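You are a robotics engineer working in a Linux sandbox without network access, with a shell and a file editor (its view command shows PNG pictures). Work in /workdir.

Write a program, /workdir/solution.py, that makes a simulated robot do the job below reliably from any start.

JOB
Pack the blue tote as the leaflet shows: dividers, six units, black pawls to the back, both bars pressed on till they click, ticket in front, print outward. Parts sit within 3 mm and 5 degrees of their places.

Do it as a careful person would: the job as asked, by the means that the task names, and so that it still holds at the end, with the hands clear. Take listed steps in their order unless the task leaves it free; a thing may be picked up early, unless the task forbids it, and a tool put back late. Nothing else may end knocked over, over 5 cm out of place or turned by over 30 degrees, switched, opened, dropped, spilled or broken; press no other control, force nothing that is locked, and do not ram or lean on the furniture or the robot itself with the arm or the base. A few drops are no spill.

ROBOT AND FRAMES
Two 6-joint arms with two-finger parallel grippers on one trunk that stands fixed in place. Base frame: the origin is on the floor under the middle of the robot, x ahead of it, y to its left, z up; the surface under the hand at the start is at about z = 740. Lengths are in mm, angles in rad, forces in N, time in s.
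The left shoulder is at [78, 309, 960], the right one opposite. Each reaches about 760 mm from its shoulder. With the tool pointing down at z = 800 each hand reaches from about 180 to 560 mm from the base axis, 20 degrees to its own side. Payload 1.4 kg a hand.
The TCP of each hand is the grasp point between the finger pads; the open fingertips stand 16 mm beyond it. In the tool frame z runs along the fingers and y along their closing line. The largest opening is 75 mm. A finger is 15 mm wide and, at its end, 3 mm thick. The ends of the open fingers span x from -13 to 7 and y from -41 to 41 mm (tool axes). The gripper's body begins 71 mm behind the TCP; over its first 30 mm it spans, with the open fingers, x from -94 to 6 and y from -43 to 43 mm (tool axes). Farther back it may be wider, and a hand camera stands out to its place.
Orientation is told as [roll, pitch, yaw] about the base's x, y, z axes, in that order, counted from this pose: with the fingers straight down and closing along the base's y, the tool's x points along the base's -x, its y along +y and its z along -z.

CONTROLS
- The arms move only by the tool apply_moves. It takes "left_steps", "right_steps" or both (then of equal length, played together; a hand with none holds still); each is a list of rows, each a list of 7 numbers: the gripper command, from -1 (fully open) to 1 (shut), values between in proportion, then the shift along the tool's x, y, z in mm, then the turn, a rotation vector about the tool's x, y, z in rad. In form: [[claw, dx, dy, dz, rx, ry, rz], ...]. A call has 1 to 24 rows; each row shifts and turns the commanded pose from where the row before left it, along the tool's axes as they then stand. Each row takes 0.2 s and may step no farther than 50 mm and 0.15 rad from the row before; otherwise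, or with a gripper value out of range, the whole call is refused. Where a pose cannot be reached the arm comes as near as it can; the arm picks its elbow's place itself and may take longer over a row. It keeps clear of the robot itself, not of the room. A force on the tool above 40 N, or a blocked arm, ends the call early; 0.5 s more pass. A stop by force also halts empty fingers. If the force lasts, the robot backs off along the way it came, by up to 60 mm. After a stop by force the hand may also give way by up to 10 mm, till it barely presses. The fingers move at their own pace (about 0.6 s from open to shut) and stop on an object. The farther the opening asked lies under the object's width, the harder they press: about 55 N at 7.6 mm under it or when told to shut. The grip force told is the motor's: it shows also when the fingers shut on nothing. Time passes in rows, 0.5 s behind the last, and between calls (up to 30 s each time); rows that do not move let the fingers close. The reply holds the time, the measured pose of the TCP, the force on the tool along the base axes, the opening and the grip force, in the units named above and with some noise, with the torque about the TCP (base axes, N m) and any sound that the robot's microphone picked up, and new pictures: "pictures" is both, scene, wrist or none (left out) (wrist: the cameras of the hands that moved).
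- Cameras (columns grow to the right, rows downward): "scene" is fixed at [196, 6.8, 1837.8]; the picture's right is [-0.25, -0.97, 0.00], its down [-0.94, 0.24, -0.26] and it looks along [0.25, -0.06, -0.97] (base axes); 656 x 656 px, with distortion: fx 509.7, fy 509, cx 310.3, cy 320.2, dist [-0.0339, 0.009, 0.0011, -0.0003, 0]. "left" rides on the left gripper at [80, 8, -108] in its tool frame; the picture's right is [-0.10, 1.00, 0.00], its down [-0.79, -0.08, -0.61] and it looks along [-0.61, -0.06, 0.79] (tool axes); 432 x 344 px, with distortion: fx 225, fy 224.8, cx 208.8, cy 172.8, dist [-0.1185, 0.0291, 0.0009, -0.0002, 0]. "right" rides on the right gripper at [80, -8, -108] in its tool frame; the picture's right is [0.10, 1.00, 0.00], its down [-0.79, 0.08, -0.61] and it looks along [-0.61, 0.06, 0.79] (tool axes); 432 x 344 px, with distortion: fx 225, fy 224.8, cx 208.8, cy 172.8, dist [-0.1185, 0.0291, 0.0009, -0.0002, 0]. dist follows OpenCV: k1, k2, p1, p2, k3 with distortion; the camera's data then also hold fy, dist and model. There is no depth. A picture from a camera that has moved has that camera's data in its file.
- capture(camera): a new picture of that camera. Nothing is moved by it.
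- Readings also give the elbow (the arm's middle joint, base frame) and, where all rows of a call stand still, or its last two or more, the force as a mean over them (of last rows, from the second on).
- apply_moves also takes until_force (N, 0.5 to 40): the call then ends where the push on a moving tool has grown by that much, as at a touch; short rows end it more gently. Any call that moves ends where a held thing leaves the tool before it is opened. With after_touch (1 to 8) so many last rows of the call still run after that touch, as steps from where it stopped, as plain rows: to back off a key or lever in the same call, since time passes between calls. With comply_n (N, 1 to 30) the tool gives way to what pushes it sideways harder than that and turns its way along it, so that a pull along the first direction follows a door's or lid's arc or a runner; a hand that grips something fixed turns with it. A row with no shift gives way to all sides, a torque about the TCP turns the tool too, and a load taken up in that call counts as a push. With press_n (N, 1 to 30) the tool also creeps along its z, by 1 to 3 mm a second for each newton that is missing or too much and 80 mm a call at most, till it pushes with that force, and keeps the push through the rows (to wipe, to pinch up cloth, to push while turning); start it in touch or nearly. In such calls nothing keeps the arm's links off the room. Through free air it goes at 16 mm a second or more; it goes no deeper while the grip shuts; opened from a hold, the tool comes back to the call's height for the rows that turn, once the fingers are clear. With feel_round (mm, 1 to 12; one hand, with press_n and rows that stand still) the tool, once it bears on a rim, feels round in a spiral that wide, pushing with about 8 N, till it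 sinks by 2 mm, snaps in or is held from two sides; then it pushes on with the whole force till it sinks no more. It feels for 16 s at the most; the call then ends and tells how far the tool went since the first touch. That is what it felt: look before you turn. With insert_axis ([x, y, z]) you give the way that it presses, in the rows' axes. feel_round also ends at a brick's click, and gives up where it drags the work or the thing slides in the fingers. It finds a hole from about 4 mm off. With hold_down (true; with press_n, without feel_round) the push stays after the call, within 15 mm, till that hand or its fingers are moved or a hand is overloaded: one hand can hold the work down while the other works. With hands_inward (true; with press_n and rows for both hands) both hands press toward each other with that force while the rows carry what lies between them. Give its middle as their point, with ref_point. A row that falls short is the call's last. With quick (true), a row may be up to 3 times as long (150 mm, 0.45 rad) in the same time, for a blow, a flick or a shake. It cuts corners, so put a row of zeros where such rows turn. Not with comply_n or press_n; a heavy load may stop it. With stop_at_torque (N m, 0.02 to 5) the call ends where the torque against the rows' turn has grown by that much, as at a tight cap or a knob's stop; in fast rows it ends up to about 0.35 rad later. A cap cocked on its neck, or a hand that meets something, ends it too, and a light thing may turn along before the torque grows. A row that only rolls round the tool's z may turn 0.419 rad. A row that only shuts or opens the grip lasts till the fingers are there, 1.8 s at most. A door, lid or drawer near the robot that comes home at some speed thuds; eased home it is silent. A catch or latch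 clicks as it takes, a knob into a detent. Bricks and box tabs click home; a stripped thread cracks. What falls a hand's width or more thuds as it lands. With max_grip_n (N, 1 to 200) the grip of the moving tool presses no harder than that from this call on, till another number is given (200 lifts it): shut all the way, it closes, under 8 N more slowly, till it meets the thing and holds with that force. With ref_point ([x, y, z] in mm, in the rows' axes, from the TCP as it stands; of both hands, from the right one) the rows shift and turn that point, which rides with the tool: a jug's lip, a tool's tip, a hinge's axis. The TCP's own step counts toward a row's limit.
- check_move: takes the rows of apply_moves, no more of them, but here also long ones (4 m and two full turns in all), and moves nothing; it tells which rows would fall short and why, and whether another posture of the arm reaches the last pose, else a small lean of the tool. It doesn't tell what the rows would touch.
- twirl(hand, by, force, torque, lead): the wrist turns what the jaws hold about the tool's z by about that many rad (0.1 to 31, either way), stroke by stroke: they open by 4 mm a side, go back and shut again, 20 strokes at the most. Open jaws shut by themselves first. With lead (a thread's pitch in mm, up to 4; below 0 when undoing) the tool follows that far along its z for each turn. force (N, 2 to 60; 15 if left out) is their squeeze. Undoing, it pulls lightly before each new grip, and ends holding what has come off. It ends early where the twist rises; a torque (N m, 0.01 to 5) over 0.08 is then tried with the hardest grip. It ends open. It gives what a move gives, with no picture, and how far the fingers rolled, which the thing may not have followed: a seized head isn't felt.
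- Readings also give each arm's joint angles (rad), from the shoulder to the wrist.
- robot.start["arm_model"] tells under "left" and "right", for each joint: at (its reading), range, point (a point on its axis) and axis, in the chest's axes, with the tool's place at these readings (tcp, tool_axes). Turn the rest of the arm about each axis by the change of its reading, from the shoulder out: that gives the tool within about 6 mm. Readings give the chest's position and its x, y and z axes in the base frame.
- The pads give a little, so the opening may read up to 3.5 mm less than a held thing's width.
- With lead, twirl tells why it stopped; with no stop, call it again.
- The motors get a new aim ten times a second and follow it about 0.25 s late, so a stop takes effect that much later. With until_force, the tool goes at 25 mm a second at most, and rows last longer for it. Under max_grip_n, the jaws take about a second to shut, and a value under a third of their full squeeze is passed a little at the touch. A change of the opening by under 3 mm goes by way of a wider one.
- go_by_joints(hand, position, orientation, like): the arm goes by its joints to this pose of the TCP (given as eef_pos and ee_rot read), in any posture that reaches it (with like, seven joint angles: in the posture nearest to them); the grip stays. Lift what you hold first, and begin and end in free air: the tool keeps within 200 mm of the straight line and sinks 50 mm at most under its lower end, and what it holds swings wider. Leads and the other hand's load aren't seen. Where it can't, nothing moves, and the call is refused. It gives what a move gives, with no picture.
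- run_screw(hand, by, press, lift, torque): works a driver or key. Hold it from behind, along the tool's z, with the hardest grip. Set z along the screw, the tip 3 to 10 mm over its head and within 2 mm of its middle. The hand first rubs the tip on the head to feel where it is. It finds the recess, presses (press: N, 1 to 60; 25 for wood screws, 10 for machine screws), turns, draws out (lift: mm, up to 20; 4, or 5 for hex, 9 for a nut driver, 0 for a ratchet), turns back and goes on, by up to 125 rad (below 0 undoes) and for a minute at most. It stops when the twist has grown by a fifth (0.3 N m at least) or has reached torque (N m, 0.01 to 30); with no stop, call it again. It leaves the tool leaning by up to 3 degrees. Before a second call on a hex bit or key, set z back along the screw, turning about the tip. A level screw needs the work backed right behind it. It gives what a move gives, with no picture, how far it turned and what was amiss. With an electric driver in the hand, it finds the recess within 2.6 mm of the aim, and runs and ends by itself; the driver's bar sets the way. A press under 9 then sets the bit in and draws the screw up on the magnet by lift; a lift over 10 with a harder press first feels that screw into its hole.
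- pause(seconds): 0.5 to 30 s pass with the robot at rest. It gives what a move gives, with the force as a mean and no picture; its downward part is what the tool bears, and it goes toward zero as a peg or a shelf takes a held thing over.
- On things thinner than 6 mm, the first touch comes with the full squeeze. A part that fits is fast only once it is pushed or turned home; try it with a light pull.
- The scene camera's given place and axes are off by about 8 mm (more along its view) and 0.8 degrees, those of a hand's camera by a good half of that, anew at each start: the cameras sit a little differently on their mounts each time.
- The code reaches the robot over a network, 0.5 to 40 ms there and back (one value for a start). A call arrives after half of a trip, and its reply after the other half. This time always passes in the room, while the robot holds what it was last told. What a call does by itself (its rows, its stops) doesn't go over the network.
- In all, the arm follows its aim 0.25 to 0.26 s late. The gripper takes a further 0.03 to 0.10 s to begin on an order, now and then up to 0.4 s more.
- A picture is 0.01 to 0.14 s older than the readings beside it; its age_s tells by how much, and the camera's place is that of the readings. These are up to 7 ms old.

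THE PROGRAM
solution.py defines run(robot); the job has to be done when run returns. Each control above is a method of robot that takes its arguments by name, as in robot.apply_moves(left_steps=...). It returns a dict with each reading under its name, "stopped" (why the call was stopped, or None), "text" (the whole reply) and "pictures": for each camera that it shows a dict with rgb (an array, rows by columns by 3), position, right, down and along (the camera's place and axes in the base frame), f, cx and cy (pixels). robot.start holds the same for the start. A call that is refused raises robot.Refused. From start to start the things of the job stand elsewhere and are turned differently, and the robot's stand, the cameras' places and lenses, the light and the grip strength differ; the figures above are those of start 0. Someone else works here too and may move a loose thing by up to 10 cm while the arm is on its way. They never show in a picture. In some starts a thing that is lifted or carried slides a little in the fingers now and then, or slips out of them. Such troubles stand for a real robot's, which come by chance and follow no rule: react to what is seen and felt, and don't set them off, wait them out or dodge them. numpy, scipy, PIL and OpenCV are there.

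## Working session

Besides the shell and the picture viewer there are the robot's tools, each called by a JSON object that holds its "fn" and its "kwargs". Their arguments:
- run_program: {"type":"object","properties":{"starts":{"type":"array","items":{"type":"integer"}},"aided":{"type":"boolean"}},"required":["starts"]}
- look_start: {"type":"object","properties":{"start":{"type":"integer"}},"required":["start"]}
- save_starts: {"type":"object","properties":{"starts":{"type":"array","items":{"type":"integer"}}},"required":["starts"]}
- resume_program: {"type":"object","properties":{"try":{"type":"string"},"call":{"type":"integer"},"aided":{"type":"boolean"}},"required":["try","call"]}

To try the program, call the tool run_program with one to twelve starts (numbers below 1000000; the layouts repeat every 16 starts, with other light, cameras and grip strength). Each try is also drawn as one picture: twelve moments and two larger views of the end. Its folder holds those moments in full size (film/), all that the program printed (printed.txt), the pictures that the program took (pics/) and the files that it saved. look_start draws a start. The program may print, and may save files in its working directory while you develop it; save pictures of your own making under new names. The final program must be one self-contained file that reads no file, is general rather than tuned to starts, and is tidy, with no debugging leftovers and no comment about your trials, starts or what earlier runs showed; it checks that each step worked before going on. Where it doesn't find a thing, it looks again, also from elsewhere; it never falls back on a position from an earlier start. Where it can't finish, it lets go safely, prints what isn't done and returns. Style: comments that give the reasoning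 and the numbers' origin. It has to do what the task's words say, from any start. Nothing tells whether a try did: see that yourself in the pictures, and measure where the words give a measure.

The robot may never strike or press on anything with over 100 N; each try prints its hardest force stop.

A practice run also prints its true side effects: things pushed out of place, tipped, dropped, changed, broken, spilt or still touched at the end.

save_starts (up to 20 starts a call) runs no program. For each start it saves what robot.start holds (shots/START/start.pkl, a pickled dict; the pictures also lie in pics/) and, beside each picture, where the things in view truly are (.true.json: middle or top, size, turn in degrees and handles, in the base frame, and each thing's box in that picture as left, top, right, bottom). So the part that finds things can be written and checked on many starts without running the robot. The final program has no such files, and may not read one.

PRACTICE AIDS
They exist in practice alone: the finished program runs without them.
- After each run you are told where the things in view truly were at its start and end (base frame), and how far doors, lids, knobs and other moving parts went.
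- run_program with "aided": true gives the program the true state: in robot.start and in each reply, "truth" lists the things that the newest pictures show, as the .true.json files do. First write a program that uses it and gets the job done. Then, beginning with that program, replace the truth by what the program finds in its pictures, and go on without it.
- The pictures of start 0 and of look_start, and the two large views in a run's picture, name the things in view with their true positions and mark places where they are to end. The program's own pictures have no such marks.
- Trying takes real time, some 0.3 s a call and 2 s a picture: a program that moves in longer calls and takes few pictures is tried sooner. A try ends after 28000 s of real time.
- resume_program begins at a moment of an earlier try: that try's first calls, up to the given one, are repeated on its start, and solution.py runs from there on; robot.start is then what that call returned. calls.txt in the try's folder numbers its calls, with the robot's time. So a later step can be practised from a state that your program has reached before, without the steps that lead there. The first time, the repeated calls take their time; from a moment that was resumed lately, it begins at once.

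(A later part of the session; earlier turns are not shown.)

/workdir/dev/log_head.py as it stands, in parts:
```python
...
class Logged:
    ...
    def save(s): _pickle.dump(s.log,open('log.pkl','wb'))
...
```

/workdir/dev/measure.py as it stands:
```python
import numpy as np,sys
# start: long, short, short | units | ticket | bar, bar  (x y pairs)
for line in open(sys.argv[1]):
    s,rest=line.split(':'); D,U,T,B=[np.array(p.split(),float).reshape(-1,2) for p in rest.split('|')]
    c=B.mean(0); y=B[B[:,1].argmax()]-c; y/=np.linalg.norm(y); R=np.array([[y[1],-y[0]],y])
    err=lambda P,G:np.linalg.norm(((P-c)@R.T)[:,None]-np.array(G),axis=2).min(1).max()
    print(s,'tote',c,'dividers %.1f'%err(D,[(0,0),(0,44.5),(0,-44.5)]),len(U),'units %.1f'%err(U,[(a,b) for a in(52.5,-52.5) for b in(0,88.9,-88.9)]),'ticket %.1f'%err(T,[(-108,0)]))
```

View /tmp/last212.png

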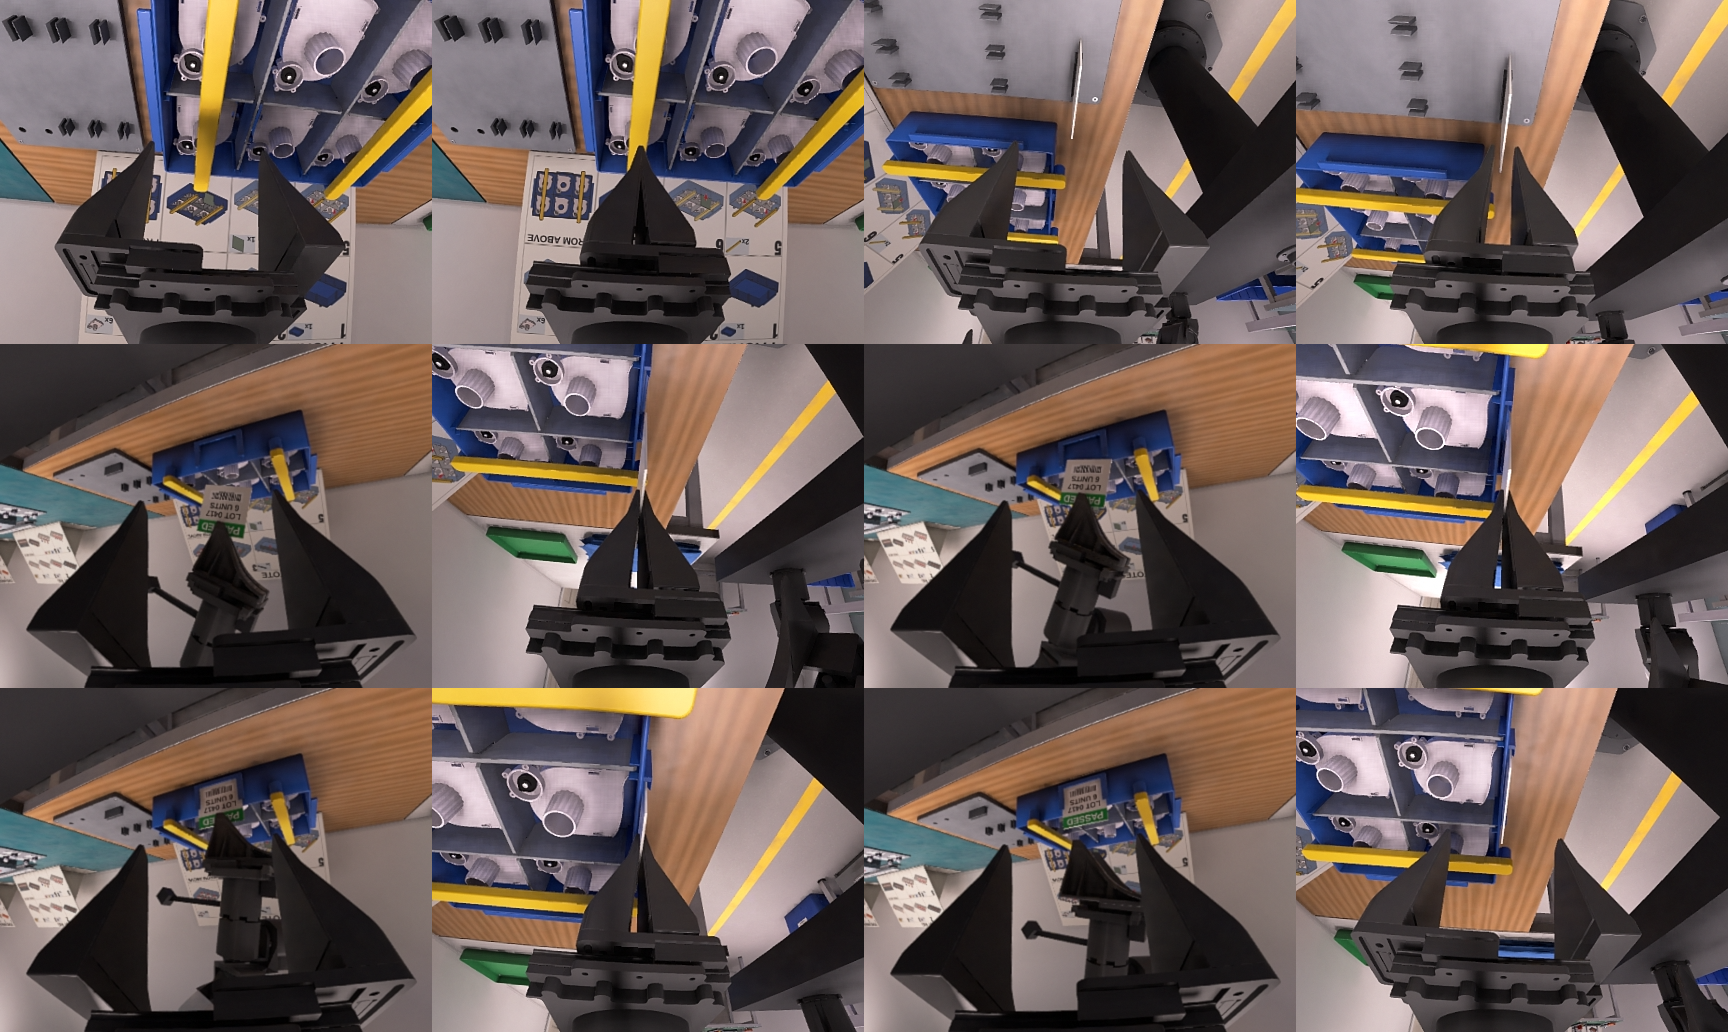

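{"fn": "run_program", "kwargs": {"starts": [222,223,224,225]}}

```text
start 222: the program ran to its end; ended at 1155 s after 727 calls; force stops 0; side effects: none; picture: runs/043_start222/film.png
truly, at the start (base frame, mm): long divider middle [540.0, -353.0, 777.0], turned 0.0 degrees; short divider middle [564.0, -289.0, 777.0], turned -2.0 degrees; short divider middle [575.0, -315.0, 777.0], turned 0.0 degrees; finished ratchet unit middle [435.0, 132.0, 767.0], turned 13.0 degrees; finished ratchet unit middle [429.0, 247.0, 767.0], turned -20.0 degrees; finished ratchet unit middle [565.0, 135.0, 767.0], turned 167.0 degrees; finished ratchet unit middle [560.0, 257.0, 767.0], turned 5.0 degrees; finished ratchet unit middle [704.0, 145.0, 767.0], turned 4.0 degrees; finished ratchet unit middle [725.0, 254.0, 767.0], turned -170.0 degrees; lot ticket middle [428.0, -298.0, 789.0], turned -90.0 degrees; yellow stacking bar middle [540.0, -391.0, 753.0], turned -90.0 degrees; yellow stacking bar middle [540.0, -431.0, 753.0], turned -90.0 degrees; folded blue t-shirt middle [419.0, 503.0, 769.0], turned -89.0 degrees; folded blue t-shirt middle [426.0, 506.0, 749.0], turned -91.0 degrees; jack board middle [404.0, -817.0, 755.0], turned -90.0 degrees
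truly, at the end (base frame, mm): long divider middle [551.0, -85.0, 769.0], turned 90.0 degrees; short divider middle [551.0, -40.0, 769.0], turned 0.0 degrees; short divider middle [551.0, -129.0, 769.0], turned 0.0 degrees; finished ratchet unit middle [498.0, -173.0, 771.0], turned -180.0 degrees; finished ratchet unit middle [604.0, -84.0, 771.0], turned 180.0 degrees; finished ratchet unit middle [603.0, -174.0, 771.0], turned 180.0 degrees; finished ratchet unit middle [605.0, 3.0, 771.0], turned -180.0 degrees; finished ratchet unit middle [499.0, 4.0, 771.0], turned -179.0 degrees; finished ratchet unit middle [500.0, -84.0, 771.0], turned 180.0 degrees; lot ticket middle [443.0, -85.0, 791.0], turned -90.0 degrees; yellow stacking bar middle [552.0, 4.0, 805.0], turned -90.0 degrees; yellow stacking bar middle [552.0, -174.0, 805.0], turned -90.0 degrees; folded blue t-shirt middle [419.0, 503.0, 769.0], turned -89.0 degrees; folded blue t-shirt middle [426.0, 506.0, 749.0], turned -91.0 degrees; jack board middle [404.0, -817.0, 755.0], turned -90.0 degrees

start 223: the program ran to its end; ended at 1102 s after 684 calls; force stops 0; side effects: none; picture: runs/043_start223/film.png
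truly, at the start (base frame, mm): long divider middle [490.0, -203.0, 777.0], turned 0.0 degrees; short divider middle [521.0, -136.0, 777.0], turned 0.0 degrees; short divider middle [526.0, -180.0, 777.0], turned 1.0 degrees; finished ratchet unit middle [378.0, 283.0, 767.0], turned -2.0 degrees; finished ratchet unit middle [384.0, 397.0, 767.0], turned 10.0 degrees; finished ratchet unit middle [502.0, 286.0, 767.0], turned -161.0 degrees; finished ratchet unit middle [506.0, 403.0, 767.0], turned -1.0 degrees; finished ratchet unit middle [621.0, 292.0, 767.0], turned 1.0 degrees; finished ratchet unit middle [629.0, 398.0, 767.0], turned -177.0 degrees; lot ticket middle [378.0, -148.0, 789.0], turned -90.0 degrees; yellow stacking bar middle [490.0, -241.0, 753.0], turned -90.0 degrees; yellow stacking bar middle [490.0, -281.0, 753.0], turned -90.0 degrees; blue tote middle [502.0, 65.0, 772.0], turned -90.0 degrees; jack board middle [354.0, -667.0, 755.0], turned -90.0 degrees; jack board middle [420.0, -667.0, 755.0], turned -90.0 degrees; jack board middle [354.0, -727.0, 755.0], turned -90.0 degrees
truly, at the end (base frame, mm): long divider middle [504.0, 66.0, 769.0], turned 90.0 degrees; short divider middle [504.0, 111.0, 769.0], turned 0.0 degrees; short divider middle [504.0, 22.0, 769.0], turned 0.0 degrees; finished ratchet unit middle [558.0, 155.0, 771.0], turned 180.0 degrees; finished ratchet unit middle [451.0, -21.0, 771.0], turned 180.0 degrees; finished ratchet unit middle [556.0, -24.0, 771.0], turned 180.0 degrees; finished ratchet unit middle [452.0, 66.0, 771.0], turned 180.0 degrees; finished ratchet unit middle [451.0, 155.0, 771.0], turned 180.0 degrees; finished ratchet unit middle [556.0, 66.0, 771.0], turned 180.0 degrees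; lot ticket middle [395.0, 67.0, 791.0], turned -91.0 degrees; yellow stacking bar middle [504.0, 155.0, 805.0], turned -90.0 degrees; yellow stacking bar middle [503.0, -23.0, 805.0], turned -90.0 degrees; folded blue t-shirt middle [369.0, 653.0, 769.0], turned -89.0 degrees; folded blue t-shirt middle [376.0, 656.0, 749.0], turned -91.0 degrees; jack board middle [354.0, -667.0, 755.0], turned -90.0 degrees; jack board middle [420.0, -667.0, 755.0], turned -90.0 degrees

start 224: the program ran to its end; ended at 963 s after 600 calls; force stops 0; side effects: none; picture: runs/043_start224/film.png
truly, at the start (base frame, mm): long divider middle [540.0, -353.0, 777.0], turned 0.0 degrees; short divider middle [575.0, -277.0, 777.0], turned 0.0 degrees; short divider middle [557.0, -307.0, 777.0], turned 0.0 degrees; finished ratchet unit middle [441.0, 126.0, 767.0], turned 11.0 degrees; finished ratchet unit middle [433.0, 239.0, 767.0], turned -7.0 degrees; finished ratchet unit middle [572.0, 143.0, 767.0], turned -178.0 degrees; finished ratchet unit middle [572.0, 259.0, 767.0], turned 0.0 degrees; finished ratchet unit middle [687.0, 137.0, 767.0], turned 0.0 degrees; finished ratchet unit middle [689.0, 244.0, 767.0], turned 180.0 degrees; lot ticket middle [428.0, -298.0, 789.0], turned -90.0 degrees; yellow stacking bar middle [540.0, -391.0, 753.0], turned -90.0 degrees; yellow stacking bar middle [540.0, -431.0, 753.0], turned -90.0 degrees; folded blue t-shirt middle [419.0, 503.0, 769.0], turned -89.0 degrees; folded blue t-shirt middle [426.0, 506.0, 749.0], turned -91.0 degrees; jack board middle [404.0, -817.0, 755.0], turned -90.0 degrees
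truly, at the end (base frame, mm): long divider middle [552.0, -85.0, 769.0], turned 90.0 degrees; short divider middle [552.0, -130.0, 769.0], turned 0.0 degrees; short divider middle [553.0, -40.0, 769.0], turned 0.0 degrees; finished ratchet unit middle [500.0, -174.0, 771.0], turned 179.0 degrees; finished ratchet unit middle [604.0, -84.0, 771.0], turned -180.0 degrees; finished ratchet unit middle [606.0, -172.0, 771.0], turned 180.0 degrees; finished ratchet unit middle [500.0, -84.0, 771.0], turned -180.0 degrees; finished ratchet unit middle [500.0, 4.0, 771.0], turned -179.0 degrees; finished ratchet unit middle [605.0, 5.0, 771.0], turned -179.0 degrees; lot ticket middle [445.0, -85.0, 791.0], turned -90.0 degrees; yellow stacking bar middle [553.0, 4.0, 805.0], turned -90.0 degrees; yellow stacking bar middle [552.0, -174.0, 805.0], turned -90.0 degrees; folded blue t-shirt middle [419.0, 503.0, 769.0], turned -89.0 degrees; folded blue t-shirt middle [426.0, 506.0, 749.0], turned -91.0 degrees; jack board middle [404.0, -817.0, 755.0], turned -90.0 degrees

start 225: the program ran to its end; ended at 850 s after 519 calls; force stops 0; side effects: none; picture: runs/043_start225/film.png
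truly, at the start (base frame, mm): long divider middle [440.0, -253.0, 777.0], turned 0.0 degrees; short divider middle [475.0, -177.0, 777.0], turned 0.0 degrees; short divider middle [457.0, -218.0, 777.0], turned -4.0 degrees; finished ratchet unit middle [338.0, 230.0, 767.0], turned -3.0 degrees; finished ratchet unit middle [352.0, 337.0, 767.0], turned -3.0 degrees; finished ratchet unit middle [450.0, 239.0, 767.0], turned -174.0 degrees; finished ratchet unit middle [467.0, 365.0, 767.0], turned 8.0 degrees; finished ratchet unit middle [603.0, 241.0, 767.0], turned 2.0 degrees; finished ratchet unit middle [661.0, 351.0, 767.0], turned 163.0 degrees; lot ticket middle [328.0, -198.0, 789.0], turned -90.0 degrees; yellow stacking bar middle [440.0, -291.0, 753.0], turned -90.0 degrees; yellow stacking bar middle [440.0, -331.0, 753.0], turned -90.0 degrees; blue tote middle [452.0, 15.0, 772.0], turned -90.0 degrees; leaflet middle [695.0, -30.0, 873.0], turned -91.0 degrees
truly, at the end (base frame, mm): long divider middle [452.0, 15.0, 769.0], turned 90.0 degrees; short divider middle [452.0, -29.0, 769.0], turned 0.0 degrees; short divider middle [452.0, 60.0, 769.0], turned 0.0 degrees; finished ratchet unit middle [504.0, 104.0, 771.0], turned -180.0 degrees; finished ratchet unit middle [400.0, -74.0, 771.0], turned 180.0 degrees; finished ratchet unit middle [505.0, -74.0, 771.0], turned -180.0 degrees; finished ratchet unit middle [505.0, 15.0, 771.0], turned -179.0 degrees; finished ratchet unit middle [399.0, 16.0, 771.0], turned 180.0 degrees; finished ratchet unit middle [399.0, 104.0, 771.0], turned -180.0 degrees; lot ticket middle [344.0, 15.0, 791.0], turned -90.0 degrees; yellow stacking bar middle [452.0, -74.0, 805.0], turned -90.0 degrees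; yellow stacking bar middle [452.0, 104.0, 805.0], turned -90.0 degrees; folded blue t-shirt middle [319.0, 603.0, 769.0], turned -89.0 degrees; folded blue t-shirt middle [326.0, 606.0, 749.0], turned -91.0 degrees; jack board middle [304.0, -717.0, 755.0], turned -90.0 degrees; jack board middle [370.0, -717.0, 755.0], turned -90.0 degrees
```

```bash
cd /workdir && cat > dev/m043.txt <<'E'
222: 551 -85 551 -40 551 -129|498 -173 604 -84 603 -174 605 3 499 4 500 -84|443 -85|552 4 552 -174
223: 504 66 504 111 504 22|558 155 451 -21 556 -24 452 66 451 155 556 66|395 67|504 155 503 -23
224: 552 -85 552 -130 553 -40|500 -174 604 -84 606 -172 500 -84 500 4 605 5|445 -85|553 4 552 -174
225: 452 15 452 -29 452 60|504 104 400 -74 505 -74 505 15 399 16 399 104|344 15|452 -74 452 104
E
python dev/measure.py dev/m043.txt; python dev/measure.py dev/m042.txt; wc -c runs/043_*/printed.txt runs/042_*/printed.txt; md5sum solution.py runs/043_start222/solution.py runs/042_start210/solution.py; ls runs/043_start222/film
python - <<'E'
from PIL import Image
for s in (222,223,224,225):
    print(Image.open(f'runs/043_start{s}/film.png').size)
E
```

```text
222 tote [552. -85.] dividers 1.1 6 units 1.7 ticket 1.0
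223 tote [503.5  66. ] dividers 0.9 6 units 1.7 ticket 0.6
224 tote [552.5 -85. ] dividers 0.6 6 units 2.7 ticket 0.8
225 tote [452.  15.] dividers 0.5 6 units 1.1 ticket 0.0
210 tote [452. -35.] dividers 1.1 6 units 1.1 ticket 0.0
211 tote [552. -35.] dividers 1.1 6 units 1.5 ticket 1.0
212 tote [502.  15.] dividers 1.1 5 units 1.2 ticket 1.0
213 tote [451.  64.] dividers 1.0 6 units 1.8 ticket 1.4
214 tote [502. -35.] dividers 1.1 6 units 1.2 ticket 1.0
215 tote [551.5  15. ] dividers 0.6 6 units 1.6 ticket 0.8
216 tote [507.  67.] dividers 1.0 6 units 2.2 ticket 1.4
217 tote [555.5 -38. ] dividers 0.9 6 units 1.5 ticket 0.5
218 tote [554.  66.] dividers 1.6 6 units 0.9 ticket 1.3
219 tote [552.5  16. ] dividers 0.9 6 units 1.5 ticket 0.8
220 tote [452.5  16. ] dividers 0.6 6 units 2.2 ticket 0.6
221 tote [402. 115.] dividers 1.1 6 units 1.7 ticket 0.0
0 runs/043_start222/printed.txt
0 runs/043_start223/printed.txt
0 runs/043_start224/printed.txt
0 runs/043_start225/printed.txt
0 runs/042_start210/printed.txt
0 runs/042_start211/printed.txt
0 runs/042_start212/printed.txt
0 runs/042_start213/printed.txt
0 runs/042_start214/printed.txt
0 runs/042_start215/printed.txt
0 runs/042_start216/printed.txt
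0 runs/042_start217/printed.txt
0 runs/042_start218/printed.txt
0 runs/042_start219/printed.txt
0 runs/042_start220/printed.txt
0 runs/042_start221/printed.txt
0 total
2cf416cbaf34e24cd279f8a8e59ec71d  solution.py
2cf416cbaf34e24cd279f8a8e59ec71d  runs/043_start222/solution.py
2cf416cbaf34e24cd279f8a8e59ec71d  runs/042_start210/solution.py
00_0s.png
01_37s.png
02_95s.png
03_137s.png
04_192s.png
05_267s.png
06_416s.png
07_574s.png
08_706s.png
09_829s.png
10_1020s.png
11_1155s.png
(1280, 1000)
(1280, 1000)
(1280, 1000)
(1280, 1000)
```

View /workdir/runs/043_start222/film.png

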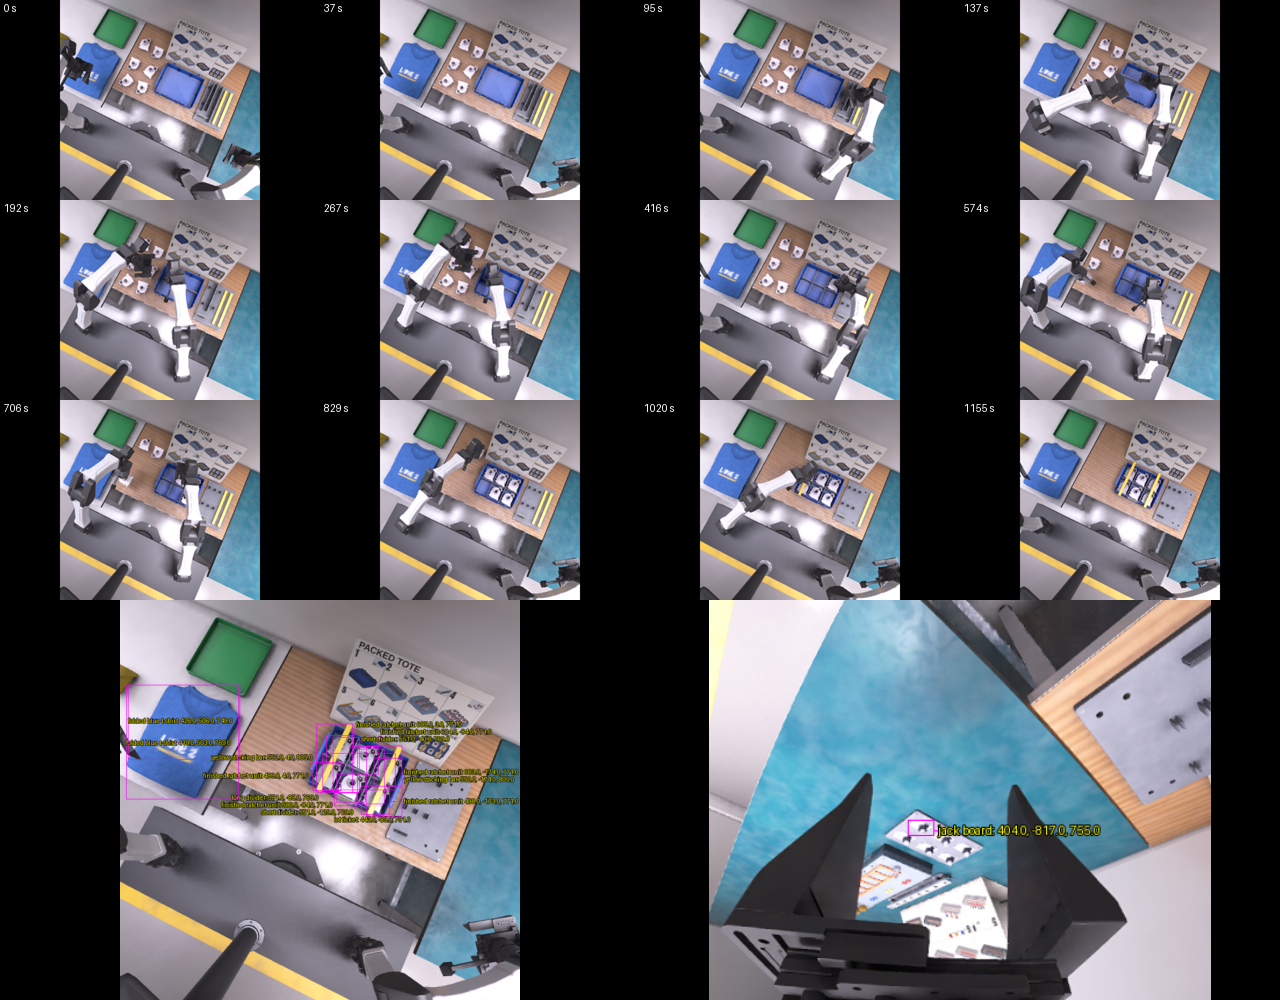

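```bash
cd /workdir && python - <<'E'
from PIL import Image
import glob
W=Image.new('RGB',(1500,560))
for i,s in enumerate((223,224,225)):
    f=sorted(glob.glob(f'runs/043_start{s}/film/*.png'))[-1]
    im=Image.open(f).convert('RGB'); print(im.size)
    W.paste(im.resize((500,int(500*im.size[1]/im.size[0])),Image.LANCZOS),(500*i,0))
W.save('/tmp/ends.png')
E
head -12 runs/043_start222/calls.txt | cut -c1-220; echo ...; cat runs/04[23]_*/calls.txt | sed -E 's/[-0-9.]+//g' | cut -c1-160 | sort | uniq -c | sort -rn | head -40
```

```text
(640, 400)
(640, 400)
(640, 400)
1 3.9 s apply_moves
2 7.1 s apply_moves
3 7.1 s capture
4 13.7 s apply_moves
5 15.5 s apply_moves
6 16.2 s go_by_joints
7 16.3 s capture
8 20.3 s apply_moves
9 21.1 s go_by_joints
10 21.1 s capture
11 26.7 s apply_moves
12 27.5 s go_by_joints
...
   6917   s apply_moves
   2144   s capture
    887   s go_by_joints
```

View /tmp/ends.png

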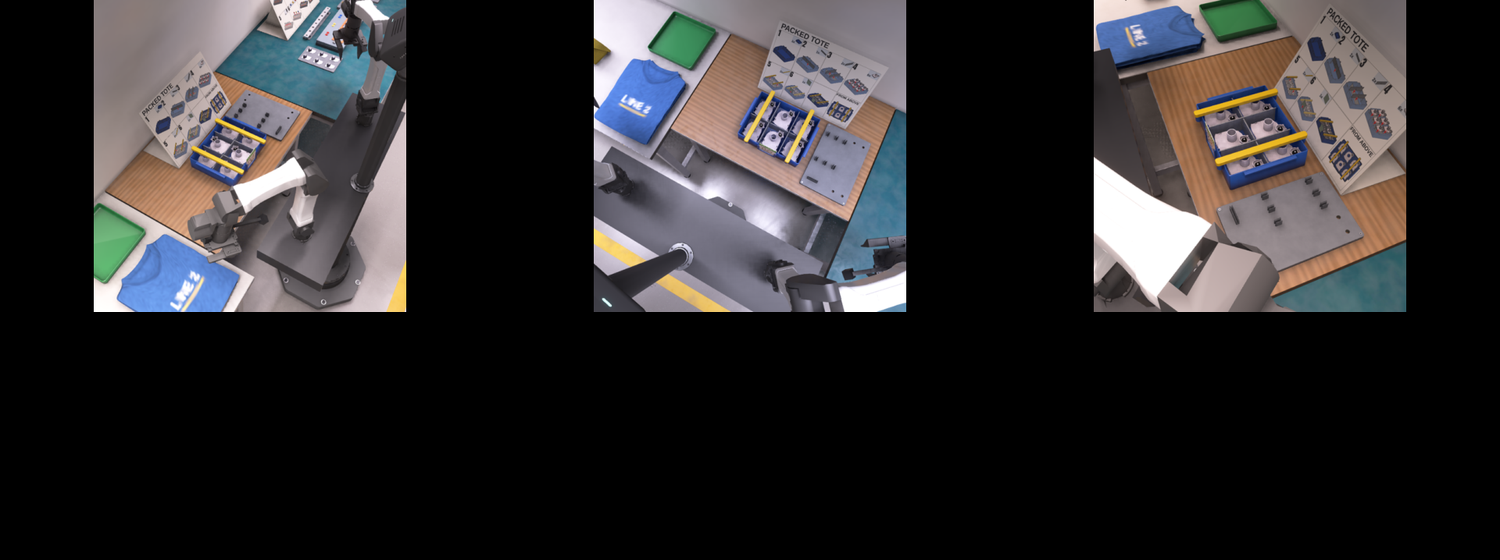

